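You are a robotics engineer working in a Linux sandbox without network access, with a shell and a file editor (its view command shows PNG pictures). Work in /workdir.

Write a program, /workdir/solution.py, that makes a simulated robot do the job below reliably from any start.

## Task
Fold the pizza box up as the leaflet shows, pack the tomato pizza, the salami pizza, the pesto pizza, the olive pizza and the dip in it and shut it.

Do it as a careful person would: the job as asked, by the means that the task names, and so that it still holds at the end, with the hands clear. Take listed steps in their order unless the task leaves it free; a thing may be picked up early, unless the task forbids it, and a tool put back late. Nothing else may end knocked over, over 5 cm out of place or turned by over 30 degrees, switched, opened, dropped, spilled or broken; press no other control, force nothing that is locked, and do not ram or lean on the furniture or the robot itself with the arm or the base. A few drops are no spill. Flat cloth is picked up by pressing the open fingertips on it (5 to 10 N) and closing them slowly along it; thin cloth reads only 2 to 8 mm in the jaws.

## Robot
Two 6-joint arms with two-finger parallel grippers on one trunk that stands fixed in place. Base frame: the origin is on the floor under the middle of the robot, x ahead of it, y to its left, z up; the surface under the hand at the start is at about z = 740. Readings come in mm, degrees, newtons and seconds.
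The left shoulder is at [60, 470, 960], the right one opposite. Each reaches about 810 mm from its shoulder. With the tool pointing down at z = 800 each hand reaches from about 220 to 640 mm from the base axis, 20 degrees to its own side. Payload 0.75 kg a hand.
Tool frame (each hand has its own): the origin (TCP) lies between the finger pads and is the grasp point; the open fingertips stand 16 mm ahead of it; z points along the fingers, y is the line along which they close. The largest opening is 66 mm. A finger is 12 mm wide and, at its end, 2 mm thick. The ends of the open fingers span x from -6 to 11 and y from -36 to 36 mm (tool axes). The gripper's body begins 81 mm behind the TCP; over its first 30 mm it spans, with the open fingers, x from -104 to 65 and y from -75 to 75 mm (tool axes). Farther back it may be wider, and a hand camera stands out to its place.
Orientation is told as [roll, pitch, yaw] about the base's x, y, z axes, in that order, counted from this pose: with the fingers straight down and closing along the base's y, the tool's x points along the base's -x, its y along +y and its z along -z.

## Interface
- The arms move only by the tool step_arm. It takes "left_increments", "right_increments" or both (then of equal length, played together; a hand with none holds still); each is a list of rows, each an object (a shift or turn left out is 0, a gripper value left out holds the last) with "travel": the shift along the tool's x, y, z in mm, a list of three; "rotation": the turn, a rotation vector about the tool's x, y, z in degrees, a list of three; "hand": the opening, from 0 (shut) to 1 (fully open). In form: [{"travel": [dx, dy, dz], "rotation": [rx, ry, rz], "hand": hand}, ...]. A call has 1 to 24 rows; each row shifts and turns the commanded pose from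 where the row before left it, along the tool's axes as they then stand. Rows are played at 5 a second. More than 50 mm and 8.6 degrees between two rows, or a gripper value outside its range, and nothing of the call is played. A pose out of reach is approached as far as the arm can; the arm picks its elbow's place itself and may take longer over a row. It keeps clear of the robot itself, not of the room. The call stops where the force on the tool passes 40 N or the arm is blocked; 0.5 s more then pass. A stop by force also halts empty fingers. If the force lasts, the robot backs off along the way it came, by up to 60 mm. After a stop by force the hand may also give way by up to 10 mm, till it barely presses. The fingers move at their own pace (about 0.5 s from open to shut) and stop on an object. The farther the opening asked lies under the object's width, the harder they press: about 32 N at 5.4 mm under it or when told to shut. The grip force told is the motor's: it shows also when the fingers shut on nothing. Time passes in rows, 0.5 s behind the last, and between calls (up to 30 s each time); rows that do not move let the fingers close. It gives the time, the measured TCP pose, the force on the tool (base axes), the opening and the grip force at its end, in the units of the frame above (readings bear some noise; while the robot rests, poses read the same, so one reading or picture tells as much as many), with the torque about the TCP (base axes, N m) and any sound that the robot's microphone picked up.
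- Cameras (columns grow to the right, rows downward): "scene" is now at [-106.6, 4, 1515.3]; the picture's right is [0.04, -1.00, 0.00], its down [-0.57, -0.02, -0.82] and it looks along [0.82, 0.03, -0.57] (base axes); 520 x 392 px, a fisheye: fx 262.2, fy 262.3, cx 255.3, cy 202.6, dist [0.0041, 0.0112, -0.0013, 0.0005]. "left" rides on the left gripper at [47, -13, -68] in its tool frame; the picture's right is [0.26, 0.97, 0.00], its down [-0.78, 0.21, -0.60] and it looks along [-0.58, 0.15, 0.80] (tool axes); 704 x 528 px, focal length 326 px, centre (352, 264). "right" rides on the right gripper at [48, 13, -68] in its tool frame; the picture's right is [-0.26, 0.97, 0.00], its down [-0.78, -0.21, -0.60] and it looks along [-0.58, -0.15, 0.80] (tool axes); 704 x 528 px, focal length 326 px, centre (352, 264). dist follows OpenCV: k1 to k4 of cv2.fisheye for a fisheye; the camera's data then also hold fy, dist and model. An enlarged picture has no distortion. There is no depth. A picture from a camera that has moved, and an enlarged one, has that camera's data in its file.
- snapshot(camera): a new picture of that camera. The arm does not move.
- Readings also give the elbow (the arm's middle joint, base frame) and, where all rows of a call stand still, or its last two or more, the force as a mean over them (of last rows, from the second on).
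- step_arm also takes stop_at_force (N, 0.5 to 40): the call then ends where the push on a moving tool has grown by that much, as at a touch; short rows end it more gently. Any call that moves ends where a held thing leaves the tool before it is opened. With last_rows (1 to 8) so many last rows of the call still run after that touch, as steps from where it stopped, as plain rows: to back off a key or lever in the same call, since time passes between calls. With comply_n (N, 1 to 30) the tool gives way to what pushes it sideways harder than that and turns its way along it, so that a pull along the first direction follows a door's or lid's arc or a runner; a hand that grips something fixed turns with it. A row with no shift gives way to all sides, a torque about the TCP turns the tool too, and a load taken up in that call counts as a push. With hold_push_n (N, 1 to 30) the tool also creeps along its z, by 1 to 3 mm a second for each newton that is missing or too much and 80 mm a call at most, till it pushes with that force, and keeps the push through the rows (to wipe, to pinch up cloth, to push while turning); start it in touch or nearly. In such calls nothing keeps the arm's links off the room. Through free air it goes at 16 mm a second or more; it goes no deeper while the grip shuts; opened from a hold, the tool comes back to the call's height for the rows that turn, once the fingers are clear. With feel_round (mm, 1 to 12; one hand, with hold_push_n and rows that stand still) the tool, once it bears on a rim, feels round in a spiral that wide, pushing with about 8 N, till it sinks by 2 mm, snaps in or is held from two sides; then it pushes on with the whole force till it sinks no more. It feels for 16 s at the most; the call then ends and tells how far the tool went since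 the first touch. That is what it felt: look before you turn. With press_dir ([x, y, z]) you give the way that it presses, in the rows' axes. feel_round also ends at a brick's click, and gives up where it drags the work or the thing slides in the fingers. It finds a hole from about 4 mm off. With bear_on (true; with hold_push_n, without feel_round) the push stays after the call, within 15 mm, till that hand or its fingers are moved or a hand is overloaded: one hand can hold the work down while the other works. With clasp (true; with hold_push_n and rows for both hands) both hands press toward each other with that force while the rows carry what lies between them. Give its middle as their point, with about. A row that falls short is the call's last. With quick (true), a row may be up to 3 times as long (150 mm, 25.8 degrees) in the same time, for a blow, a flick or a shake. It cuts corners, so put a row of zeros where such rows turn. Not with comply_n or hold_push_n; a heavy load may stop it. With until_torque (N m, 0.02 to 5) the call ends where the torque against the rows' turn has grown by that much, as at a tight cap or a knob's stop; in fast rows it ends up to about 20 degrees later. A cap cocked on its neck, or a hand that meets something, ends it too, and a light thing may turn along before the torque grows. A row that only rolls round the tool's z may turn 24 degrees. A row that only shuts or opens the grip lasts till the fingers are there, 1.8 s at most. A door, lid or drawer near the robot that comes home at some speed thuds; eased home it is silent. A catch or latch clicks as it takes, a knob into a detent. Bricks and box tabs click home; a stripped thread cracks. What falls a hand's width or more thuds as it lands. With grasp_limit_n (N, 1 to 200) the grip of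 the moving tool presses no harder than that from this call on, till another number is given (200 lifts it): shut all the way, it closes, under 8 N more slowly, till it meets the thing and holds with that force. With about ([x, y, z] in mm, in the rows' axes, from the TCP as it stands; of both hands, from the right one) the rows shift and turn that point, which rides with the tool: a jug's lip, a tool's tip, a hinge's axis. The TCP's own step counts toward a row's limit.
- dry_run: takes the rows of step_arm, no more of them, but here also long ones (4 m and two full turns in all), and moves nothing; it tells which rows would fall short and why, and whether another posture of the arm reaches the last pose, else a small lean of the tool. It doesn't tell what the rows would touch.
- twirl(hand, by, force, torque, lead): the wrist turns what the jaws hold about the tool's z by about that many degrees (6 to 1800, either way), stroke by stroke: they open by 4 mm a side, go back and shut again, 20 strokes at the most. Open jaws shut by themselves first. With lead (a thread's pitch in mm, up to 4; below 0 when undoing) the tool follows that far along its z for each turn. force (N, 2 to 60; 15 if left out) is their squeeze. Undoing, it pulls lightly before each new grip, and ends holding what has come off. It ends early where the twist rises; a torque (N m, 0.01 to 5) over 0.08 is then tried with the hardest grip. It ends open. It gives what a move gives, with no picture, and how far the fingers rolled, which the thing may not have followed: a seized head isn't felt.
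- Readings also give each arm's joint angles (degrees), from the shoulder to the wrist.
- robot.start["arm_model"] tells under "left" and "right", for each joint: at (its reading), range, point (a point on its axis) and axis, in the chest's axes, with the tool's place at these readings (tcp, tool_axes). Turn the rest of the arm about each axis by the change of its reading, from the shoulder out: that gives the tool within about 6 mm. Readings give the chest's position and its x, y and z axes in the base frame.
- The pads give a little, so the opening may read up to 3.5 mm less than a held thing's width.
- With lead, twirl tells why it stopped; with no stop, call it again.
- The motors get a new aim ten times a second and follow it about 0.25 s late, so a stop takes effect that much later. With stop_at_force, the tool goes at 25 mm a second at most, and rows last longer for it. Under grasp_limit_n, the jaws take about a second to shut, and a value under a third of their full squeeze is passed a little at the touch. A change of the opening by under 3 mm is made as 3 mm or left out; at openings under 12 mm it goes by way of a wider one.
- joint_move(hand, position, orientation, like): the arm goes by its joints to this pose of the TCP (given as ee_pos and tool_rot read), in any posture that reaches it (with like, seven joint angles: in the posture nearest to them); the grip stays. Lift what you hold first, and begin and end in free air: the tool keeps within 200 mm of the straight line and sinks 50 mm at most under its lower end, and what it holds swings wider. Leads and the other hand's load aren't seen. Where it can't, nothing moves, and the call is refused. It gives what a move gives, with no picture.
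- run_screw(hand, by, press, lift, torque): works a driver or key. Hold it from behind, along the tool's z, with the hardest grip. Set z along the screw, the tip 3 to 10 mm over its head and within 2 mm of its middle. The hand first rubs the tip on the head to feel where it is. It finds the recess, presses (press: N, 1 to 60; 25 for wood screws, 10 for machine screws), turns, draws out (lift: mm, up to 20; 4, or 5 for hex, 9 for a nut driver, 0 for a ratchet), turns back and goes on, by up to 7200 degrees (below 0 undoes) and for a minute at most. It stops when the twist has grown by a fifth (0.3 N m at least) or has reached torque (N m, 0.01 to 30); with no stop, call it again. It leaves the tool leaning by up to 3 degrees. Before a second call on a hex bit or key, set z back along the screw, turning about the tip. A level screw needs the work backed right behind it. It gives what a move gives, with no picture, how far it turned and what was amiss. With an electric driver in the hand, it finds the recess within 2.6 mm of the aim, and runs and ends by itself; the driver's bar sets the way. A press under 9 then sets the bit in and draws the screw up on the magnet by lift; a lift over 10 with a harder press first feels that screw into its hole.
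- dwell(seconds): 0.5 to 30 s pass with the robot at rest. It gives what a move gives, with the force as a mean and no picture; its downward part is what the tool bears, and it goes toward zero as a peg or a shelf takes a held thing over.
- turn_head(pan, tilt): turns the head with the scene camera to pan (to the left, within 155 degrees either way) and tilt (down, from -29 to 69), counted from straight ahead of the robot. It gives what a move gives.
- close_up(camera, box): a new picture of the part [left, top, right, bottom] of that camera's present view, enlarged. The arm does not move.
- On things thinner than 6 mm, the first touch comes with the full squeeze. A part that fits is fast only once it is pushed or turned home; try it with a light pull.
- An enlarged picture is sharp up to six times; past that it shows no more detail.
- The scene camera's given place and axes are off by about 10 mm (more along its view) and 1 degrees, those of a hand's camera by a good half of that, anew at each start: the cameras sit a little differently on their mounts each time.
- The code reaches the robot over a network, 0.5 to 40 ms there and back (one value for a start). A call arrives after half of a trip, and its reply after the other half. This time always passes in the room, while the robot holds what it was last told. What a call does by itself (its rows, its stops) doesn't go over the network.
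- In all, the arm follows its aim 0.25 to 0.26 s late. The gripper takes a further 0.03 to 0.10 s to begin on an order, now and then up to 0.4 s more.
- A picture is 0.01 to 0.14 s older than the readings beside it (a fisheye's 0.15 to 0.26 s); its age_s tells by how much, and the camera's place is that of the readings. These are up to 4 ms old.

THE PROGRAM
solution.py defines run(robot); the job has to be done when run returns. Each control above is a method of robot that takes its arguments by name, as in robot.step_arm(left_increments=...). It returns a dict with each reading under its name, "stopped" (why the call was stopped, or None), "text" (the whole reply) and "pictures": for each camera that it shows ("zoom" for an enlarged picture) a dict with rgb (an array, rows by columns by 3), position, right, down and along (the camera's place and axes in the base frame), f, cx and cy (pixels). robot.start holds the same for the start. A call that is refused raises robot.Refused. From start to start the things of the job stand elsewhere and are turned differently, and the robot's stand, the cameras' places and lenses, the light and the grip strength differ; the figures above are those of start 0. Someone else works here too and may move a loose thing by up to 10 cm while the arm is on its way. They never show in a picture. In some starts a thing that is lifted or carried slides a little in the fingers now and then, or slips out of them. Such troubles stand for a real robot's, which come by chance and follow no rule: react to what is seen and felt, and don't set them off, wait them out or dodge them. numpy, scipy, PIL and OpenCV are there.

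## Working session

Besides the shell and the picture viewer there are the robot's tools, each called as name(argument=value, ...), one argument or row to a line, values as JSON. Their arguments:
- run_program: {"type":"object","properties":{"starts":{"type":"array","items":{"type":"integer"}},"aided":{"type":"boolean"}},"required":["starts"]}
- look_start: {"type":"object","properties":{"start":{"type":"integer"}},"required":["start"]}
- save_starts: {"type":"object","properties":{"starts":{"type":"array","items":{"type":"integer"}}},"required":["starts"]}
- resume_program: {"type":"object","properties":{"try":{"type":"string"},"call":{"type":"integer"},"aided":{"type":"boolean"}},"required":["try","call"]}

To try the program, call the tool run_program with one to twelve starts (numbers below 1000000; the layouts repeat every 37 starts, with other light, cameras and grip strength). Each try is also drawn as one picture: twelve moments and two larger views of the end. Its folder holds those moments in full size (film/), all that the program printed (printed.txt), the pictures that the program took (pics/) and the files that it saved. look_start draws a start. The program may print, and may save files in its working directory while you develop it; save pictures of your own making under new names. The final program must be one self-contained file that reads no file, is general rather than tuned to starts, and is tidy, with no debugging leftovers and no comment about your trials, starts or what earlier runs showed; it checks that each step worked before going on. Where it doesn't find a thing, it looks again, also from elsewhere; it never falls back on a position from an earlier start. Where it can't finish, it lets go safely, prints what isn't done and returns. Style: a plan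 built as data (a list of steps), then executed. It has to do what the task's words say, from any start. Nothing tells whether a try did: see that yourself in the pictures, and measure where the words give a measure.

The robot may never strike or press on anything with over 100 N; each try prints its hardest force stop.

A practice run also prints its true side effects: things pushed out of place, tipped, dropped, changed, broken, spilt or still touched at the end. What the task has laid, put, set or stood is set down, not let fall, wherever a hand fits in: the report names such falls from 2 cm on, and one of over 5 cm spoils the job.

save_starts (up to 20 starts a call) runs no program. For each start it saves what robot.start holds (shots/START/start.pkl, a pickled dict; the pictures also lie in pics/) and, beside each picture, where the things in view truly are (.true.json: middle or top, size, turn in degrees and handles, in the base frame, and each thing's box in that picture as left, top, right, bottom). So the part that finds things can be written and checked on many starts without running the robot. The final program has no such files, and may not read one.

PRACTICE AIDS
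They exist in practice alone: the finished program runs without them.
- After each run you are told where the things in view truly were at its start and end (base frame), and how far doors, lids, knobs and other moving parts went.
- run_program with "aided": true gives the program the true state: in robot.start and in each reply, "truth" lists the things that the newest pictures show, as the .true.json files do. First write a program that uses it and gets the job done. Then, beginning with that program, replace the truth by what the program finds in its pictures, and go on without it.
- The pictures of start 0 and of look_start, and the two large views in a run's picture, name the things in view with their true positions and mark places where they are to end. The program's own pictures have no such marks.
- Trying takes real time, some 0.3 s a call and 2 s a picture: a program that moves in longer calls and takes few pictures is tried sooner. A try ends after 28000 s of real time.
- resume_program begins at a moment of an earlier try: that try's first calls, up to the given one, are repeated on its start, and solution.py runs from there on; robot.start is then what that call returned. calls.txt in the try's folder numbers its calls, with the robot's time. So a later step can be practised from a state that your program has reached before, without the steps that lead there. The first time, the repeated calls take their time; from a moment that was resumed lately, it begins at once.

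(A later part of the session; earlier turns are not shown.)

```bash
cd /workdir; ls; wc -l src/*; cat build.py; cat dev/footer.py; cat lg.sh; cat ed.py
```

```text
all5.pkl
all6.pkl
build.py
cal0.pkl
cal0b.pkl
cal1.py
cal2.py
cal3.py
cal4.py
ck
design.py
dev
e1.py
e2.py
e3.py
e4.py
e5.py
e6.py
e7.py
e8.py
e9.py
ed.py
fd.py
fr.py
fr2.py
geo.py
gv.py
hook_food.py
hook_id.py
hook_lean.py
last.sh
lay.py
lg.sh
lib0.py
m.png
m10.png
m11.png
m2.png
m9.png
mock.py
mont.py
mosaic.npy
pics
poses20.npy
rect.py
runs
shots
solution.py
src
st.py
start0
summ.py
sv.py
t1.py
t10.py
t11.py
t12.py
t13.py
t14.py
t15.py
t16.py
t17.py
t18.py
t19.py
t2.py
t20.py
t21.py
t22.py
t23.py
t24.py
t25.py
t26.py
t27.py
t28.py
t29.py
t3.py
t4.py
t5.py
t6.py
t7.py
t8.py
t9.py
vt.py
   211 src/a_geometry.py
   190 src/b_servo.py
   395 src/c_vision.py
   310 src/d_cell.py
   486 src/e_folding.py
   125 src/f_lid.py
   261 src/g_packing.py
   101 src/z_plan.py
  2079 total
#!/usr/bin/env python3
"""build.py final | build.py [stop=NAME] [resume=RUN:START:CALL] [hook=FILE]"""
import sys,glob,re
opt=dict(a.split('=',1) if '=' in a else (a,1) for a in sys.argv[1:])
parts=[re.sub(r'^from [a-z]_\w+ import \*\n','',open(f).read(),flags=re.M).strip('\n') for f in sorted(glob.glob('/workdir/src/*.py'))]
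s='\n\n\n'.join(parts)+'\n'
if 'final' not in opt:
    ck=None
    if 'resume' in opt:
        r,st,c=opt['resume'].split(':'); ck=glob.glob(f'/workdir/runs/{int(r):03d}_start{st}/ck_{c}.pkl')[0]; print(ck)
    s+=open('/workdir/dev/footer.py').read()+f"STOP_AT = {opt.get('stop')!r}\nRESUME = {ck!r}\nMAX_TRIES = {opt.get('tries', 9)}\n"
    if 'hook' in opt: s+=open(opt['hook']).read()
open('/workdir/solution.py','w').write(s); compile(s,'solution.py','exec'); print(len(s.split('\n')),'lines')


# ======================= development only
import pickle as _pk, time as _time, traceback as _tb
np.set_printoptions(precision=1, suppress=True, linewidth=220)
_D = dict(n=0, truth={}, log=None, t0=_time.time(), step=0)
_NAMES = {'far side': 'right side', 'near side': 'left side', 'far front ear': 'right front ear', 'near front ear': 'left front ear',
          'far back ear': 'right back ear', 'near back ear': 'left back ear', 'far wing': 'right lid wing', 'near wing': 'left lid wing', 'flap': 'lid flap'}
_ab = lambda n: n[0] + 'wg' if n.endswith('wing') else ''.join(w[0] for w in n.split()) if ' ' in n else n
def LOG(*a):
    print(_D['n'], *a, file=_D['log'], flush=True)
def _true(name):
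    if name == 'back wall' and 'lid' in _D['truth'] and 'pizza box' in _D['truth']:
        b, l = _D['truth']['pizza box'], _D['truth']['lid']; p = rz(-b['yaw']) @ np.subtract(l['centre'], b['centre'])
        return atand(p[2], p[1] - 91.5) - atand(86.65 * sind(l['now']), 50 + 86.65 * cosd(l['now']))
    t = _D['truth'].get(_NAMES.get(name, name)); return t['now'] if t and 'now' in t else np.nan
def _state(all=False):
    out = []
    for n in CREASES:
        v = _true(n)
        if np.isfinite(v) and (abs(v - _D.setdefault('last', {}).get(n, 0)) > 0.8 or (all and abs(v) > 0.8)): out.append(f'{_ab(n)}={v:.0f}'); _D['last'][n] = v
    b = _D['truth'].get('pizza box')
    if b:
        key = (*b['centre'], b['yaw'], b['tilt'])
        if key != _D.get('lastbox') or all: out.append('box' + ','.join(f'{x:.0f}' for x in key))
        _D['lastbox'] = key
    for n in ('tomato pizza', 'salami pizza', 'pesto pizza', 'olive pizza', 'dip'):
        b = _D['truth'].get(n)
        if b:
            key = (*b['centre'], b['yaw'], b['tilt'])
            if key != _D.get('last' + n, key): out.append(n[:3] + ','.join(f'{x:.0f}' for x in key))
            _D['last' + n] = key
    return ' '.join(out)
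_call = Body.call
def _logged_call(self, name, **kw):
    _D['n'] += 1
    try: r = _call(self, name, **kw)
    except Trouble as t: LOG(name, 'REFUSED', str(t)[:200]); raise
    for t in r.get('truth') or []: _D['truth'][t['name'].replace('pizza box ', '')] = t
    if name in ('step_arm', 'dwell'):
        hands = [h for h in SIDE if h + '_increments' in kw]
        who = [f.name for f in _tb.extract_stack()[:-1] if f.name not in ('play', 'move', 'move_both', 'call', 'wait', '<lambda>')][-1]
        LOG(who, *[f"{h[0]}:e{self.arms[h].error()} F{self.arms[h].force.round()} w{self.arms[h].width} g{self.arms[h].squeeze}" for h in hands], _state(),
            *[x[:160] for x in r['text'].split('\n') if x.startswith('heard')], (r['stopped'] or '')[:120])
    return r
Body.call = _logged_call
_look = Cell.look
def _logged_look(self, watched=(), hands=()):
    fit = _look(self, watched, hands); b = _D['truth'].get('pizza box'); B = self.box.frame
    d = f"d{B[:2, 3] - b['centre'][:2]} {yaw_of(B) - b['yaw']:.1f}" if b else ''
    names = [n for g in watched for n in g]
    LOG('LOOK', f'{B[:3, 3]} {yaw_of(B):.1f}', d, f'm{fit.matched.sum()}/{fit.missing.sum():.0f} rms{fit.rms:.2f}',
        *[f'{_ab(n)}={self.box.angles[n]:.1f}({_true(n):.0f})' for n in CREASES if n in names or abs(self.box.angles[n] - _true(n)) > 2.5])
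    return fit
Cell.look = _logged_look
Cell.__getstate__ = lambda self: {k: v for k, v in self.__dict__.items() if k != 'robot'}
_attempt = attempt
def attempt(cell, step):
    i = [s.name for s in PLAN].index(step.name)
    if step.name.startswith(STOP_AT or '#'): raise Trouble('stop here')
    arms = {h: a.__dict__ for h, a in cell.arms.items()}
    state = {k: v for k, v in cell.__dict__.items() if k not in ('robot', 'arms', 'box')}
    _pk.dump((i, _D['n'], {k: v for k, v in _D.items() if k != 'log'}, state, arms, cell.box.__dict__), open(f"ck_{_D['n']}.pkl", 'wb'))
    n0 = _D['n']; LOG('==== ATTEMPT', step.name, _state(True))
    _attempt(cell, step)
    names = [n for g in step.watch for n in g]
    LOG('==== RESULT', n0, step.name[:24], *[f'{_ab(n)}={cell.box.angles[n]:.0f}({_true(n):.0f})' for n in names], 'ok' if step.done(cell) else '', f"t{_time.time() - _D['t0']:.0f}")
def run(robot):
    _D['log'] = open('log.txt', 'w'); cell, first = Cell(robot), 0
    for t in robot.start.get('truth') or []: _D['truth'][t['name'].replace('pizza box ', '')] = t
    if RESUME:
        first, _, d, state, arms, box = _pk.load(open(RESUME, 'rb')); _D.update(d); cell.__dict__.update(state); cell.box.__dict__.update(box)
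        for h in arms: cell.arms[h].__dict__.update(arms[h])
        _D['t0'] = _time.time()
    to_do = [s._replace(tries=min(s.tries, MAX_TRIES)) if s.name.startswith(("roll", "raise the back", "fold the flap", "shut", "pack")) else s for s in PLAN[first:]]
    try:
        HOOK(cell)
        while to_do and carry_out(cell, to_do[0]): to_do.pop(0)
    except Trouble as trouble: print(f'{to_do[0].name}: {trouble}')
    except Exception: print(_tb.format_exc()[-900:])
    LOG('END', _state(True))
    print('calls', _D['n'], 'first not done:', to_do[0].name if to_do else None)
def HOOK(cell): pass
#!/bin/bash
# lg.sh RUN START [pattern] : the log without travel lines
f=$(ls -d /workdir/runs/$(printf %03d $1)_start$2*/ | head -1)log.txt
if [ -z "$3" ]; then grep -v "^[0-9]* \(travel\|withdraw\|settle\|turn_head\)" $f | cut -c1-${W:-140}; else grep "$3" $f | cut -c1-${W:-140}; fi
def sub(f,a,b):
    f='/workdir/src/'+[n for n in __import__('os').listdir('/workdir/src') if n.startswith(f) and n.endswith('.py')][0]
    s=open(f).read(); assert s.count(a)==1,(f,a[:60],s.count(a)); open(f,'w').write(s.replace(a,b))
def cut(f,a,b,new):
    """replace from the start of a up to the start of b (None: the end)"""
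    f='/workdir/src/'+[n for n in __import__('os').listdir('/workdir/src') if n.startswith(f) and n.endswith('.py')][0]
    s=open(f).read(); assert s.count(a)==1,(f,a[:60],s.count(a)); i=s.index(a); j=len(s) if b is None else s.index(b,i)
    open(f,'w').write(s[:i]+new+s[j:])
```

```bash
cd /workdir; cat src/a_geometry.py src/b_servo.py
```

```text
"""Folds a pizza box as its leaflet shows, packs four pizzas and a dip in it and shuts it.

Lengths are in mm, angles in degrees and forces in N. Poses are 4 x 4 matrices in the base frame.
The box frame has its origin on the table under the middle of the box's floor; v runs from the
front wall to the lid, u across (away from the robot), z up.
"""
from collections import namedtuple
from functools import partial
from itertools import product

import cv2
import numpy as np
from scipy.optimize import least_squares
from scipy.spatial.transform import Rotation

inv = np.linalg.inv
norm = np.linalg.norm
TABLE = 740.0
EX, EY, EZ = np.eye(3)
ZERO = np.zeros(3)


# ---------------------------------------------------------------------------- geometry

def sind(a):
    return np.sin(np.radians(a))


def cosd(a):
    return np.cos(np.radians(a))


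def atand(y, x):
    return np.degrees(np.arctan2(y, x))


def unit(v):
    return np.asarray(v, float) / max(norm(v), 1e-9)


def ray(a):
    return np.array([cosd(a), sind(a)])


def span(a, b, step):
    """Values from a to b, both included, less than step apart."""
    return np.linspace(a, b, int(abs(b - a) / step) + 2)


def rx(a):
    c, s = cosd(a), sind(a)
    return np.array([[1, 0, 0], [0, c, -s], [0, s, c]])


def ry(a):
    c, s = cosd(a), sind(a)
    return np.array([[c, 0, s], [0, 1, 0], [-s, 0, c]])


def rz(a):
    c, s = cosd(a), sind(a)
    return np.array([[c, -s, 0], [s, c, 0], [0, 0, 1]])


def rotation(vector):
    return cv2.Rodrigues(np.radians(np.asarray(vector, float)))[0]


def rotation_vector(R):
    return Rotation.from_matrix(R).as_rotvec(degrees=True)


def pose(R, p):
    T = np.eye(4)
    T[:3, :3], T[:3, 3] = R, p
    return T


def shift(*p):
    return pose(np.eye(3), p)


def up(T, dz):
    return shift(0, 0, dz) @ T


def back(T, d):
    """The tool drawn back along its own axis."""
    return T @ shift(0, 0, -d)


def twist(x):
    return pose(rotation(x[:3]), x[3:6])


def twist_of(T):
    return np.append(np.degrees(cv2.Rodrigues(T[:3, :3])[0]), T[:3, 3])


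def about(point, axis, angle):
    R = rotation(unit(axis) * angle)
    return pose(R, point - R @ np.asarray(point, float))


def on_table(x, y, yaw):
    return pose(rz(yaw), [x, y, TABLE])


def yaw_of(T):
    return atand(T[1, 0], T[0, 0])


def apply(T, points):
    return np.asarray(points, float) @ T[:3, :3].T + T[:3, 3]


def axes(z, y):
    """The rotation with this z axis whose y axis is nearest to y."""
    x = unit(np.cross(y, z))
    return np.column_stack([x, np.cross(unit(z), x), unit(z)])


def between(A, B, t):
    return pose(A[:3, :3] @ rotation(t * rotation_vector(A[:3, :3].T @ B[:3, :3])), A[:3, 3] + t * (B[:3, 3] - A[:3, 3]))


def outside(*sides):
    """The distance from a block, given how far beyond each of its sides the points lie."""
    return norm(np.maximum(sides, 0), axis=0) + np.minimum(np.max(sides, axis=0), 0)


def steps_between(A, B, mm, degrees):
    return int(max(norm(B[:3, 3] - A[:3, 3]) / mm, norm(rotation_vector(A[:3, :3].T @ B[:3, :3])) / degrees)) + 1


# ---------------------------------------------------------------------------- the arms

SIDE = {'left': -1, 'right': 1}
OTHER = {'left': 'right', 'right': 'left'}
DOWN = np.diag([-1.0, 1.0, -1.0])
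TIP = np.array([2.5, 0.0, 16.5])
LIMITS = np.array([[-175, 175], [-104, 70], [2, 178], [-175, 175], [-105, 126], [-175, 175]])


class Trouble(Exception):
    """Something did not go as planned; the step is taken up again from what the cameras then show."""


def tool_at(R, point, tip=TIP):
    """The tool pose with these axes that has the tool point `tip` at `point`."""
    return pose(R, point - R @ np.asarray(tip, float))


def leaning(hand, lean, yaw=0):
    """The axes of a tool that points down, turned by `yaw`, and then leans toward its own arm's side."""
    return rx(lean * SIDE[hand]) @ rz(yaw) @ DOWN


def low_tip(R, y=0.0):
    """The corner of a fingertip that touches a level surface first."""
    return TIP + [5 * np.clip(-8 * R[2, 0], -1, 1), y, 0]


def shoulder(hand):
    return np.array([60.0, -470.0 * SIDE[hand], 960.0])


def chain(hand, q):
    """The tool's pose, and a point on and the direction of each joint's axis."""
    s, root = SIDE[hand], shoulder(hand)
    A = rz(s * q[0])
    B = A @ ry(q[1])
    C = B @ ry(q[2])
    D = C @ rz(s * q[3])
    E = D @ ry(q[4])
    F = E @ rz(s * q[5])
    elbow = root + B @ [60, 0, 300]
    wrist = elbow + 300 * C[:, 2]
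    return (pose(F, wrist + 200 * F[:, 2]), np.array([root, root, elbow, wrist, wrist, wrist]),
            np.array([s * EZ, A[:, 1], A[:, 1], s * C[:, 2], D[:, 1], s * E[:, 2]]))


def forward(hand, q):
    return chain(hand, q)[0]


def inverse(hand, T, near=None):
    """The joint angles for a tool pose, with the wrist bent the usual way or as in `near`; None if out of reach."""
    s, upper = SIDE[hand], np.hypot(60, 300)
    w = T[:3, 3] - 200 * T[:3, 2] - shoulder(hand)
    c = (w @ w - upper ** 2 - 300 ** 2) / (600 * upper)
    if abs(c) > 1:
        return None
    bend, crank, heading = np.degrees(np.arccos(c)), atand(60, 300), atand(w[1], w[0])
    lift = atand(np.hypot(w[0], w[1]), w[2]) - atand(300 * sind(bend), upper + 300 * c)
    M = (rz(heading) @ ry(lift + bend)).T @ T[:3, :3]
    options = [np.array([s * heading, lift - crank, bend + crank, s * atand(g * M[1, 2], g * M[0, 2]),
                         g * np.degrees(np.arccos(np.clip(M[2, 2], -1, 1))), s * atand(g * M[2, 1], -g * M[2, 0])])
               for g in (1, -1)]
    return options[0] if near is None else min(options, key=lambda q: abs(q - near).sum())


def margin(hand, poses):
    """How many degrees the arm keeps from its limits and its singular postures along these poses."""
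    qs = [inverse(hand, T) for T in poses]
    if any(q is None for q in qs):
        return -99.0
    qs = np.array(qs)
    if len(qs) > 1 and abs(np.diff(qs, axis=0)).max() > 90:
        return -50.0
    return min((qs - LIMITS[:, 0]).min(), (LIMITS[:, 1] - qs).min(), qs[:, 2].min() - 25, qs[:, 4].min() - 8)
from a_geometry import *


# ---------------------------------------------------------------------------- driving soft joints

OPEN = 66.0
STIFFNESS = np.array([2.9, 3.4, 6.7, 1.1, 2.4, 1.0])  # N m per degree
# Degrees that each joint sags: per N m of the upper arm, the forearm, the hand's length and its width, and always.
SAG = np.array([[0, 0, 0, 0, 0], [0.336, 0.223, 0.253, -0.033, 0.1], [0, 0.076, -0.05, 0.02, 0.14],
                [0, 0, 0.45, -0.02, -0.03], [0, 0, 0.3, -0.03, 0], [0, 0, 0, -0.13, 0.03]])
# Degrees that friction holds each joint back: always, and per N m of load.
FRICTION = np.array([[0.11, 0], [0.4, 0.107], [0.37, 0], [0.12, 0], [0.21, 0], [0.12, 0]])

# One fifth of a second of motion: where the tool shall be, the opening, and the force it shall exert. None keeps the last.
Row = namedtuple('Row', 'pose width push', defaults=(None, None))


def sag_and_friction(hand, q):
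    T, points, spins = chain(hand, q)
    levers = np.array([points[2] - points[1], points[3] - points[2], 100 * T[:3, 2], 100 * T[:3, 0]])
    torques = spins @ np.cross(levers, [0, 0, -0.0098]).T
    torques[2:, 0] = torques[3:, 1] = 0
    return (SAG[:, :4] * torques).sum(1) + SAG[:, 4], FRICTION[:, 0] + FRICTION[:, 1] * abs(torques @ [1.9, 1.3, 1, -0.15])


class Arm:
    """One arm: how its readings map to the room, and what it has been told."""

    def __init__(self, hand, reply):
        self.hand, self.offsets, self.base, self.mount = hand, np.zeros(6), np.eye(4), None
        self.load = None  # the frame of the food that it holds, in the tool's
        self.read(reply)
        self.restart(self.reading, known=False)

    def read(self, reply):
        R = Rotation.from_euler('xyz', reply[self.hand + '_tool_rot'], degrees=True).as_matrix() @ DOWN
        self.reading = pose(R, reply[self.hand + '_ee_pos'])
        angles = np.delete(reply[self.hand + '_joint angles'], 2)
        exact = inverse(self.hand, self.reading, angles)
        self.q = exact if exact is not None and abs(exact - angles).max() < 3 else angles
        self.width, self.squeeze = reply[self.hand + '_width'], reply[self.hand + '_grasp_force']
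        self.force = np.array(reply[self.hand + '_force'])

    def restart(self, command, known):
        """Take the arm to have this command; after a stop it is known only roughly."""
        self.command, self.known, self.aimed, self.goal = command, known, self.q.copy(), self.tool()
        self.sense, self.lead, self.push = np.zeros(6), np.zeros(6), ZERO

    def tool(self):
        """Where the tool truly is."""
        return self.base @ forward(self.hand, self.q + self.offsets)

    def error(self):
        return apply(self.tool(), TIP) - apply(self.goal, TIP)

    def joints(self, T):
        q = inverse(self.hand, inv(self.base) @ T, self.aimed + self.offsets)
        if q is None:
            raise Trouble(f'out of the {self.hand} hand\'s reach')
        return q - self.offsets

    def as_read(self, T):
        """What the readings tell when the tool is truly at T."""
        q = inverse(self.hand, inv(self.base) @ T)
        return T if q is None else forward(self.hand, q - self.offsets)

    def aim(self, T, push):
        """The command that brings the tool to T against sag and friction and makes it push."""
        q = self.joints(T)
        if push is not None:
            self.push = np.array(push, float)
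        _, points, spins = chain(self.hand, q)
        lead = np.cross(spins, apply(T, TIP) - points) @ self.push / 1000 / STIFFNESS
        # Friction keeps its last sense in free air. Under a firm push it fades as soon as a joint stands.
        if norm(self.push) > 9:
            self.sense = 0.85 * np.clip((q - self.aimed) / 0.1, -1, 1)
        else:
            self.sense = np.clip(self.sense + (q - self.aimed + 0.3 * (lead - self.lead)) / 0.04, -1, 1)
        self.aimed, self.lead, self.goal = q, lead, T
        sag, friction = sag_and_friction(self.hand, q)
        return forward(self.hand, q + lead + self.sense * friction - sag)


def line(start, poses, width=None, push=ZERO, mm=25, degrees=7):
    """Rows that lead straight from pose to pose."""
    rows = []
    for T in poses:
        n = steps_between(start, T, mm, degrees)
        rows += [Row(between(start, T, (i + 1) / n), width, push) for i in range(n)]
        start = T
    return rows


class Body:
    """The robot's controls, with both arms kept track of."""

    def __init__(self, robot):
        self.robot, self.clicks = robot, 0
        self.arms = {hand: Arm(hand, robot.start) for hand in SIDE}

    def call(self, name, **arguments):
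        try:
            reply = getattr(self.robot, name)(**arguments)
        except self.robot.Refused as refusal:
            raise Trouble(f'{name} was refused: {refusal}') from None
        if 'left_ee_pos' in reply:
            for arm in self.arms.values():
                arm.read(reply)
        self.clicks += sum(text.count('click') for text in reply['text'].split('\n') if text.startswith('heard'))
        return reply

    def wait(self, seconds):
        self.call('dwell', seconds=seconds)

    def increments(self, paths):
        """The paths as step_arm takes them, and for each of its rows the path's row that it serves."""
        rows, serves = {hand: [] for hand in paths}, []
        for i in range(max(map(len, paths.values()))):
            moves, n = {}, 1
            for hand, path in paths.items():
                arm, row = self.arms[hand], path[min(i, len(path) - 1)]
                before, pushed = arm.command, norm(arm.push)
                if i < len(path):
                    arm.command = arm.aim(row.pose, row.push)
                moves[hand] = before, arm.command, row.width
                n = max(n, steps_between(before, arm.command, 48, 8.4), int(np.ceil((norm(arm.push) - pushed) / 4.1)))
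            for hand, (A, B, width) in moves.items():
                for k in range(n):
                    step = inv(between(A, B, k / n)) @ between(A, B, (k + 1) / n)
                    grip = {} if width is None else {'hand': float(np.clip(width / OPEN, 0, 1))}
                    rows[hand].append({'travel': step[:3, 3].tolist(), 'rotation': rotation_vector(step[:3, :3]).tolist(), **grip})
            serves += [i] * n
        return rows, serves

    def play(self, paths, squeeze=None, carrying=False):
        """Plays rows for one hand or both. Card that slips from the jaws ends nothing, unless it was being carried."""
        for hand, path in paths.items():
            for row in path:
                self.arms[hand].joints(row.pose)
        rows, serves = self.increments(paths)
        size = -(-len(serves) // -(-len(serves) // 24))
        limit = {} if squeeze is None else {'grasp_limit_n': squeeze}
        for i in range(0, len(serves), size):
            reply = self.call('step_arm', **{hand + '_increments': part[i:i + size] for hand, part in rows.items()}, **limit)
            why = reply['stopped'] or ' '.join(text for text in reply['text'].split('\n') if 'out of reach' in text)
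            if why:
                pressing = {hand: [Row(arm.goal, None, arm.push)] for hand, arm in self.arms.items() if arm.push.any()}
                self.lose_track(SIDE if reply['stopped'] else paths)
                if carrying or 'held thing' not in why:
                    raise Trouble(why)
                done = serves[min(i + int(why.split()[3]), len(serves)) - 1]
                return self.play({**pressing, **{hand: path[min(done, len(path) - 1):] for hand, path in paths.items()}}, squeeze)

    def lose_track(self, hands):
        """After a stop both arms are held up where they are, and press no more."""
        for hand in hands:
            arm = self.arms[hand]
            arm.restart(forward(hand, arm.q - sag_and_friction(hand, arm.q)[0]), known=False)

    def regain_track(self, hand):
        """A joint move to where the arm is makes its command known again. It must be in free air."""
        arm = self.arms[hand]
        T = arm.reading
        angles = Rotation.from_matrix(T[:3, :3] @ DOWN).as_euler('xyz', degrees=True)
        self.call('joint_move', hand=hand, position=T[:3, 3].tolist(), orientation=angles.tolist(), like=np.insert(arm.q, 2, 0).tolist())
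        arm.restart(T, known=True)

    def move(self, hand, poses, width=None, within=None, mm=25, **options):
        """Through free air, straight from pose to pose; with `within`, till the fingertips are that near to the last."""
        self.play({hand: line(self.arms[hand].goal, poses, width, mm=mm)}, **options)
        if within:
            self.settle(hand, within, **options)

    def move_both(self, poses, width=None):
        """Both hands in step, each through its poses."""
        paths = {hand: [] for hand in poses}
        for stage in zip(*poses.values()):
            starts = [paths[hand][-1].pose if paths[hand] else self.arms[hand].goal for hand in poses]
            n = max(steps_between(A, B, 25, 7) for A, B in zip(starts, stage))
            for hand, A, B in zip(poses, starts, stage):
                paths[hand] += [Row(between(A, B, (i + 1) / n), width, ZERO) for i in range(n)]
        self.play(paths)

    def settle(self, hand, within, **options):
        """Nudges the joints that are off and lets the others rest."""
        arm = self.arms[hand]
        for _ in range(3):
            if norm(arm.error()) > within:
                arm.sense = np.clip((arm.aimed - arm.q) / 0.25, -1, 1)
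                self.play({hand: [Row(arm.goal)]}, **options)
```

```bash
cd /workdir; cat src/c_vision.py
```

```text
from a_geometry import *


# ---------------------------------------------------------------------------- the blank

def mirrored(points):
    return [(-u, v) for u, v in points]


def both_halves(points):
    return points + mirrored(points[::-1])


def blank_panels():
    """name: (the panel it hangs on, a point of the crease, the crease's axis, outline, cut edges), all lying flat."""
    def middle(parent, v, edge, free_end=False):
        cuts = [both_halves(edge)] if free_end else [edge, mirrored(edge)]
        return parent, (0, v, 1.5), np.sign(v) * EX, both_halves(edge), cuts

    panels = {
        'floor': (None, ZERO, EZ, both_halves([(86.5, -91.7), (86.5, 91.5)]), []),
        'front wall': middle('floor', -91.7, [(88, -91.7), (88, -141.8)]),
        'wall top': middle('front wall', -141.8, [(84.5, -141.8), (84.5, -148.4)]),
        'inner wall': middle('wall top', -148.4, [(83.9, -148.4), (81.1, -196.4), (66, -196.4), (64, -199.5), (32, -199.5), (30, -196.4)], True),
        'back wall': middle('floor', 91.5, [(86.5, 91.5), (86.5, 141.5)]),
        'lid': ('back wall', (0, 141.5, 1.5), EX, both_halves([(82.1, 141.5), (82.1, 314.8)]), []),
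        'flap': middle('lid', 314.8, [(77.2, 314.8), (65.2, 356.4)], True),
    }
    side = [(86.5, -88.3), (136.5, -88.3), (136.5, 88.3), (86.5, 88.3)]
    front_ear = [(89.6, -88.3), (89.6, -148), (124, -148), (134.5, -129), (134.5, -88.3)]
    back_ear = [(89.4, 88.3), (89.4, 146.1), (124, 146.1), (134.5, 127), (134.5, 88.3)]
    wing = [(82.1, 147.5), (91, 150.7), (100.3, 157.1), (110.6, 169.3), (123.8, 194.6), (123.8, 292.1), (82.1, 308.6)]
    for name, s, put in (('far', 1, list), ('near', -1, mirrored)):
        panels[name + ' side'] = ('floor', (s * 86.5, 0, 1.5), -s * EY, put(side), [put(side[1:3])])
        panels[name + ' front ear'] = (name + ' side', (0, -88.3, 1.5), -EX, put(front_ear), [put(front_ear)])
        panels[name + ' back ear'] = (name + ' side', (0, 88.3, 1.5), EX, put(back_ear), [put(back_ear)])
        panels[name + ' wing'] = ('lid', (s * 82.1, 0, 1.5), -s * EY, put(wing), [put(wing)])
    return panels


PANELS = blank_panels()


def edge_samples():
    """Points along the cut edges and creases: each with its outward normal, its panel and the panel that hangs there."""
    samples = []
    for name, (parent, _, _, outline, cuts) in PANELS.items():
        edges = [(a, b, 4.0, name, '') for cut in cuts for a, b in zip(cut, cut[1:])]
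        for a, b, step, owner, hung in edges + [(outline[0], outline[-1], 6.0, parent, name)] * bool(parent):
            a, length, d = np.array(a), norm(np.subtract(b, a)), unit(np.subtract(b, a))
            n = np.array([d[1], -d[0]])
            n *= np.sign(n @ (a - np.mean(outline, axis=0))) * (-1 if hung else 1)
            if length > 9:
                samples += [([*(a + t * d), 1.5], [*n, 0], owner, hung) for t in np.linspace(3, length - 3, int(length / step))]
    return map(np.array, zip(*samples))


def half_planes(outline):
    hull = cv2.convexHull(np.float32(outline))[:, 0].astype(float)
    d = np.roll(hull, -1, axis=0) - hull
    n = np.column_stack([d[:, 1], -d[:, 0]]) / norm(d, axis=1)[:, None]
    return n, (n * hull).sum(1)


def lineage(name):
    return [name] + lineage(PANELS[name][0]) if name else []


EDGE_POINTS, EDGE_NORMALS, EDGE_OWNERS, EDGE_HUNG = edge_samples()
OWNED = {name: EDGE_OWNERS == name for name in PANELS}
HUNG = {name: EDGE_HUNG == name for name in PANELS}
CARRIED = {name: np.array([name in lineage(owner) for owner in EDGE_OWNERS]) for name in PANELS}
BOUNDS = {name: half_planes(panel[3]) for name, panel in PANELS.items()}
CREASES = [name for name in PANELS if name != 'floor']


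def carried_by(groups):
    """Which edge samples move with the creases named in these groups."""
    return sum((CARRIED[name] for group in groups for name in group), np.zeros(len(EDGE_POINTS))) > 0


class Box:
    """Where the box lies and how far each crease is folded."""

    def __init__(self, frame, angles=None):
        self.frame = frame
        self.angles = dict(angles or dict.fromkeys(PANELS, 0.0))

    def folded(self, changes):
        return Box(self.frame, {**self.angles, **changes})

    def panels(self):
        """For each panel, the map from the flat blank to where it now is."""
        frames = {None: self.frame}
        for name, (parent, point, axis, _, _) in PANELS.items():
            frames[name] = frames[parent] @ about(point, axis, self.angles[name])
        del frames[None]
        return frames

    def edges(self):
        """Where the edge samples are."""
        points = np.zeros_like(EDGE_POINTS)
        for name, T in self.panels().items():
            points[OWNED[name]] = apply(T, EDGE_POINTS[OWNED[name]])
        return points

    def distance(self, points):
        """How far each point is from the card."""
        gaps = []
        for name, T in self.panels().items():
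            p = apply(inv(T), points)
            gaps.append(np.hypot(np.maximum((p[:, :2] @ BOUNDS[name][0].T - BOUNDS[name][1]).max(1), 0), p[:, 2] - 1.5) - 1.5)
        return np.min(gaps, axis=0)

    def edges_seen_from(self, eye):
        """The rims of the faces turned to the eye: points, outward normals, directions, how squarely each face is seen, and which show."""
        frames = self.panels()
        points, normals, faces, onward = (np.zeros_like(EDGE_POINTS) for _ in range(4))
        for name, T in frames.items():
            own, R = OWNED[name], T[:3, :3]
            points[own], normals[own], faces[own] = apply(T, EDGE_POINTS[own]), EDGE_NORMALS[own] @ R.T, R[:, 2]
            onward[HUNG[name]] = EDGE_NORMALS[HUNG[name]] @ R.T
        along, sight = np.cross(faces, normals), (eye - points) / norm(eye - points, axis=1)[:, None]
        facing, across = (sight * faces).sum(1), np.cross(along, sight)
        across *= (np.sign((across * normals).sum(1)) / norm(across, axis=1))[:, None]
        crease, faces = EDGE_HUNG != '', np.sign(facing)[:, None] * faces
        end_on = ~crease & (abs(facing) <= 0.12) & ((sight * normals).sum(1) > 0.5)
        seen = end_on | (abs(facing) > 0.12) & (~crease | ((across * onward).sum(1) < -0.12))
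        normals[crease], normals[end_on] = across[crease], -faces[end_on]
        points += 1.5 * np.where(crease[:, None], across, faces)
        for name, T in frames.items():
            e, p = apply(inv(T), eye) - 1.5 * EZ, apply(inv(T), points) - 1.5 * EZ
            behind = seen & (p[:, 2] * e[2] < 0) & ~OWNED[name] & ~HUNG[name]
            hit = e[:2] + (p[behind, :2] - e[:2]) * (e[2] / (e[2] - p[behind, 2]))[:, None]
            seen[behind] = (hit @ BOUNDS[name][0].T - BOUNDS[name][1]).max(1) > 2.5
        return points, normals, along, abs(facing), seen


# ---------------------------------------------------------------------------- pictures

def stated_camera(picture):
    R = np.column_stack([picture['right'], picture['down'], picture['along']])
    return pose(Rotation.from_matrix(R).as_matrix(), picture['position'])


def sample(image, xy):
    """The image at pixel positions of any shape; nan outside."""
    flat = np.float32(xy).reshape(-1, xy.shape[-2], 2) - 0.5
    values = cv2.remap(image, flat, None, cv2.INTER_LINEAR, borderValue=[np.nan] * 4)
    return values.reshape(xy.shape[:-1] + image.shape[2:])


def level_grid(half, step):
    """Points of a rectangle about the origin: rows run along x and columns along y."""
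    return np.stack(np.meshgrid(*(np.arange(step / 2 - h, h, step) for h in half), 0, indexing='ij'), -1)[:, :, 0]


class View:
    """A picture and the camera's pose. Card is told from wood and from its own brown cut edges by being bluer."""

    def __init__(self, picture, camera):
        self.camera, self.f, self.centre = camera, picture['f'], np.array([picture['cx'], picture['cy']])
        self.rgb = cv2.GaussianBlur(np.float32(picture['rgb']), (0, 0), 0.7)
        self.warmth, self.fields = np.log((self.rgb[..., 0] + 8) / (self.rgb[..., 2] + 8)), {}

    def project(self, points):
        """Pixel positions and depths."""
        q = apply(inv(self.camera), points)
        return self.centre + self.f * q[..., :2] / np.maximum(q[..., 2:], 1), q[..., 2]

    def colours(self, frame, grid):
        xy, depth = self.project(apply(frame, grid))
        return sample(self.rgb, np.where(depth[..., None] > 20, np.clip(xy, -9, 9999), -9))

    def rims(self, box):
        """The card's edges that should show: which, their places, pixels, outward pixel normals, pixels per mm,
        and where bare wood shows in place of the card."""
        points, normals, along, facing, seen = box.edges_seen_from(self.camera[:3, 3])
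        xy, depth = self.project(points)
        seen &= (depth > 25) & (xy > 4).all(1) & (xy < np.array(self.rgb.shape[1::-1]) - 4).all(1)
        points, xy = points[seen], xy[seen]
        t = self.project(points + along[seen])[0] - xy
        n = np.column_stack([-t[:, 1], t[:, 0]]) / (norm(t, axis=1)[:, None] + 1e-9)
        n *= np.sign((n * (self.project(points + normals[seen])[0] - xy)).sum(1))[:, None]
        inside = sample(self.warmth, self.project(np.vstack([points - 5 * normals[seen], box.frame[:3, 3]]))[0])
        bare = (inside[:len(xy)] > np.nanpercentile(np.append(inside, 0), 25) + 0.55) & (facing[seen] > 0.25)
        return np.flatnonzero(seen), points, xy, n, self.f / depth[seen], bare

    def edge_field(self, blur):
        """A blurred vector field that points from card to wood across each such edge."""
        blur = 2.0 ** np.round(np.log2(np.clip(blur, 1, 16)))
        if not self.fields:
            dimming, warming = (np.dstack(np.gradient(m)[::-1]) for m in (-np.log(self.rgb[..., 2] + 8), self.warmth))
            strength = np.sqrt(np.maximum((dimming * warming).sum(2), 0))
            self.fields[0] = dimming * (np.clip(strength - 0.02, 0, 0.1) / (norm(dimming, axis=2) + 1e-6))[..., None]
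        if blur not in self.fields:
            self.fields[blur] = cv2.GaussianBlur(self.fields[0], (0, 0), blur) * blur
        return self.fields[blur]

    def find_edges(self, xy, n, radius):
        """How far along each normal the card ends (nan where no such edge is within the radius)."""
        reach = int(2 * radius.max()) + 1
        s = np.arange(-reach - 8, reach + 9) / 2
        line = sample(self.rgb, xy[:, None] + n[:, None] * s[:, None]) + 8
        blue, warmth = line[..., 2], np.log(line[..., 0] / line[..., 2])
        card = np.nanpercentile(np.append(warmth[:, :reach + 4], 0), 20)
        k = np.arange(8, len(s) - 8)
        inside = (warmth[:, k - 4] + warmth[:, k - 7]) / 2
        slope = np.nan_to_num((blue[:, k - 1] - blue[:, k + 1]) / blue[:, k - 4])
        good = ((inside < card + 0.42) & (np.fmax(warmth[:, k + 3], warmth[:, k + 7]) > inside + 0.1)
                & (blue[:, k + 3] < 0.8 * blue[:, k - 4]) & (abs(s[k]) <= radius[:, None]))
        good[:, 1:-1] &= (slope[:, 1:-1] >= slope[:, 2:]) & (slope[:, 1:-1] >= slope[:, :-2])
        good[:, [0, -1]] = False
        score = good * np.minimum(slope, 0.2) * (1 - 0.5 * abs(s[k]) / radius[:, None])
        best, row = score.argmax(1), np.arange(len(xy))
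        a, b, c = (slope[row, np.clip(best + i, 0, len(k) - 1)] for i in (-1, 0, 1))
        offset = s[k][best] + 0.25 * (a - c) / np.minimum(a - 2 * b + c, -1e-6)
        return np.where(score[row, best] > 0.03, offset, np.nan)


def agreement(view, box, blur_mm, moves=None, among=None):
    """How well the box's edges lie on card edges; with `moves`, once for the box under each of those maps."""
    index, points, xy, n, scale, bare = view.rims(box)
    keep = np.ones(len(index), bool) if among is None else among[index]
    if keep.sum() < 2:
        return 0.0
    if moves is not None:
        keep[1::2] = False
        xy = view.project(np.einsum('kij,nj->kni', moves[:, :3, :3], points[keep]) + moves[:, None, :3, 3])[0]
    else:
        xy = xy[keep]
    field = view.edge_field(blur_mm * np.median(scale[keep]))
    outward = np.nan_to_num((sample(field, xy) * n[keep]).sum(-1))
    return (outward if moves is not None else np.where(bare[keep], -0.05, np.maximum(outward, -0.4 * outward))).sum(-1)


def search_place(views, box, reach, turn, step, among=None):
    """The box slid on the table by up to `reach` and turned by up to `turn` to where it fits best."""
    grid = np.arange(-reach, reach + 0.1, step)
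    moves = np.tile(np.eye(4), (len(grid) ** 2, 1, 1))
    moves[:, :2, 3] = np.stack(np.meshgrid(grid, grid), -1).reshape(-1, 2)
    found = []
    for yaw in span(-turn, turn, step / 3):
        turned = Box(box.frame @ about([0, 70, 0], EZ, yaw), box.angles)
        score = sum(agreement(view, turned, 0.7 * step, moves, among) for view in views) + np.zeros(len(moves))
        found.append((score.max(), moves[score.argmax()] @ turned.frame))
    return Box(max(found, key=lambda f: f[0])[1], box.angles)


def search_angles(views, box, ranges, among):
    """The box with these creases at the angles within their ranges that fit best; in doubt, the expected ones win."""
    step = {name: 60 / (10 + np.sqrt(CARRIED[name].sum())) * len(ranges) for name in ranges}
    expected = box.angles

    def merit(option):
        surprise = norm([option.angles[name] - expected[name] for name in ranges])
        return sum(agreement(view, option, blur, among=among) for view in views) - 0.6 * min(surprise / 30, 1)

    for blur in (1.5 * len(ranges), 1.5):
        box = max((box.folded(dict(zip(ranges, angles))) for angles in product(*(span(*ranges[name], step[name]) for name in ranges))), key=merit)
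        ranges = {name: (box.angles[name] - step[name], box.angles[name] + step[name]) for name in ranges}
        step = {name: step[name] / 2.5 for name in ranges}
    return box


ON_TABLE = (0.01, 0.01, 5, 15, 15, 0.01)


class Fit:
    """Draws a box onto the edges in the views. `loose` gives the doubt in its turns and shifts and `creases` in its angles."""

    def __init__(self, views, box, loose, creases=None, radii=(8, 5, 3, 2, 1.5, 1.5), among=None):
        creases = creases or {}
        self.among = np.ones(len(EDGE_POINTS), bool) if among is None else among
        prior = 1 / np.array([*loose, *creases.values()]) ** 2
        total = np.zeros(len(prior))
        self.box = box
        for radius in radii:
            J, r = self.measure(views, list(creases), radius)
            step = np.zeros(len(prior))
            for scale in (radius, radius / 2, radius / 4, radius / 4):
                w = 1 / (1 + ((r - J @ step) / scale) ** 2) / (4 * scale) ** 2
                self.information = J.T @ (J * w[:, None])
                step = np.linalg.solve(self.information + np.diag(prior), J.T @ (w * r) - prior * total)
            total += step
            self.box = Box(self.box.frame @ twist(step), self.box.angles)
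            for name, turn in zip(creases, step[6:]):
                self.box.angles[name] += turn
        doubt = np.sqrt(np.diag(inv(self.information + np.diag(prior))))
        self.doubt, self.crease_doubt = doubt[:6], dict(zip(creases, doubt[6:]))
        close = abs(r - J @ step) < 0.9
        self.matched = np.bincount(self.index[close], minlength=len(EDGE_POINTS))
        self.rms = np.sqrt(np.mean(np.append((r - J @ step)[close], 0.5) ** 2))

    def measure(self, views, creases, radius):
        """How far the edges found lie from the model's, in mm, and how that changes with the box's pose and angles."""
        B, frames = self.box.frame, self.box.panels()
        rows, gaps, found = [np.zeros((0, 6 + len(creases)))], [[]], [np.zeros(0, int)]
        self.missing = np.zeros(len(EDGE_POINTS))
        for view in views:
            index, points, xy, n, scale, bare = view.rims(self.box)
            if not len(index):
                continue
            offset = view.find_edges(xy, n, np.clip(radius * scale, 1.8, 45))
            ok = np.isfinite(offset) & self.among[index]
            self.missing[index[bare & ~ok & self.among[index]]] += 1
            index, points, xy, n, scale = index[ok], points[ok], xy[ok], n[ok], scale[ok]
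            across = np.column_stack([n, -((xy - view.centre) * n).sum(1) / view.f]) @ view.camera[:3, :3].T
            columns = [np.radians(np.cross(points - B[:3, 3], across) @ B[:3, :3]), across @ B[:3, :3]]
            for name in creases:
                point, axis = apply(frames[name], PANELS[name][1]), frames[name][:3, :3] @ PANELS[name][2]
                columns.append(np.radians(np.cross(points - point, across) @ axis) * CARRIED[name][index])
            rows.append(np.column_stack(columns))
            gaps.append(offset[ok] / scale)
            found.append(index)
        self.index = np.concatenate(found)
        return np.vstack(rows), np.concatenate(gaps)

    def sound(self, least):
        """Enough edges were found, and hardly any is missing where bare table shows."""
        return self.matched.sum() >= least and self.missing.sum() < 0.15 * self.matched.sum()


# ---------------------------------------------------------------------------- the food

def tints(rgb):
    """How green, how blue and how bright; a change of light only adds to them."""
    red, green, blue = np.moveaxis(np.log(np.float32(rgb) + 8), -1, 0)
    return np.dstack([green - red, blue - green, green])


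class Food:
    """A piece of food, known by a sketch of its top. Its frame lies under its middle, with x along its long side."""

    def __init__(self, half, top, weights, ground, spots, round_=False):
        self.half, self.top, self.round = np.array(half), top, round_
        self.extent, self.weights = self.half + (5 if round_ else -3), np.float32(weights)
        self.grid = level_grid(self.extent, 1) + top * EZ
        sketch = np.full(self.grid.shape, ground, np.float32)
        for colour, circles in spots.items():
            for x, y, radius in circles:
                sketch[norm(self.grid - [x, y, top], axis=2) < radius] = colour
        self.sketch = self.pattern(cv2.GaussianBlur(sketch, (0, 0), 1.2))

    def pattern(self, rgb, step=1):
        """The tints about their mean, with shadows taken out of the brightness."""
        values = tints(rgb) * self.weights
        values = np.float32(np.nan_to_num(values - np.nansum(values, axis=(0, 1)) / (np.isfinite(values).sum((0, 1)) + 1e-6)))
        values[..., 2] -= cv2.GaussianBlur(values[..., 2], (0, 0), 10 / step)
        return values

    def search(self, view, middle, reach):
        """The frame within reach of the middle where the view is most like the sketch."""
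        small, grid = cv2.resize(self.sketch, None, fx=0.5, fy=0.5), level_grid(self.extent + reach, 2) + self.top * EZ
        found = []
        for frame in (pose(rz(yaw), middle) for yaw in range(0, 10 if self.round else 360, 10)):
            seen = self.pattern(view.colours(frame, grid), 2)
            clear = cv2.matchTemplate(seen, small, cv2.TM_CCOEFF) > 0.35 * norm(small) ** 2
            likeness = clear * cv2.matchTemplate(seen, small, cv2.TM_CCOEFF_NORMED)
            at = np.unravel_index(likeness.argmax(), likeness.shape)
            found.append((likeness[at], frame @ shift(*(2 * np.array(at) - reach), 0)))
        return max(found, key=lambda f: f[0])[1]

    def fit(self, view, frame, loose):
        """The frame drawn onto the picture, and the likeness there. `loose` gives the doubt in its turns and shifts."""
        def seen(x):
            return unit(self.pattern(view.colours(frame @ twist(x), self.grid))).ravel()

        x, sketch, prior = np.zeros(6), unit(self.sketch).ravel(), np.diag(0.03 / np.array(loose)) ** 2
        for _ in range(12):
            J = np.column_stack([seen(x + d) - seen(x - d) for d in 0.5 * np.eye(6)])
            x -= np.linalg.solve(J.T @ J + prior, J.T @ (seen(x) - sketch) + prior @ x)
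        return frame @ twist(x), seen(x) @ sketch

    def distance(self, frame, points):
        """How far each point is from this food when it lies at the frame."""
        p = apply(inv(frame), points)
        sides = [norm(p[:, :2], axis=1) - self.half[0]] if self.round else (abs(p[:, :2]) - self.half).T
        return outside(*sides, p[:, 2] - self.top - 2)


CHEESE, BASIL, SALAMI, OLIVE = (144, 123, 95), (49, 73, 33), (90, 32, 30), (37, 33, 30)
PIZZA = partial(Food, (32, 26), 16.5)
FOOD = {
    'tomato pizza': PIZZA((1, 0.5, 0.3), (110, 40, 28), {
        CHEESE: [(-18.5, -13, 7), (1.5, -14, 7), (18, -10.5, 6), (-18, 13.5, 9), (-1, 11.5, 6.5), (21, 16.5, 6)],
        BASIL: [(0, -9.5, 5.5), (-15, 8.5, 5.5), (14, 11.5, 6)]}),
    'salami pizza': PIZZA((1, 0.5, 0.4), (113, 47, 30), {
        CHEESE: [(-19.5, -8.5, 7.5), (20, -10.5, 5.5), (0.5, 12.5, 7)], SALAMI: [(0, -9, 12), (-16.5, 9.5, 11.5), (13.5, 11.5, 11.5)]}),
    'pesto pizza': PIZZA((1, 0.5, 0.1), (63, 83, 38), {
        CHEESE: [(-16.5, -14, 4.5), (1.5, -11.5, 6.5), (19.5, -10, 7.5), (-18.5, 11.5, 7), (1.5, 11, 8.5), (18.5, 10, 7.5)]}),
    'olive pizza': PIZZA((1, 1, 0.5), (146, 126, 74), {
        CHEESE: [(-16, -10, 5.5), (17, -12, 6), (-22, 13, 5), (20, 8, 4.5)], (160, 120, 65): [(-1, 13, 7)],
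        OLIVE: [(0.5, -9, 5), (-15.5, 9, 5), (14, 12.5, 5.5)]}),
    'dip': Food((23, 23), 27, (1, 0, 0), (70, 62, 55), {(31, 68, 43): [(0, 0, 23)], (80, 100, 85): [(0, 0, 9)]}, round_=True)}
```

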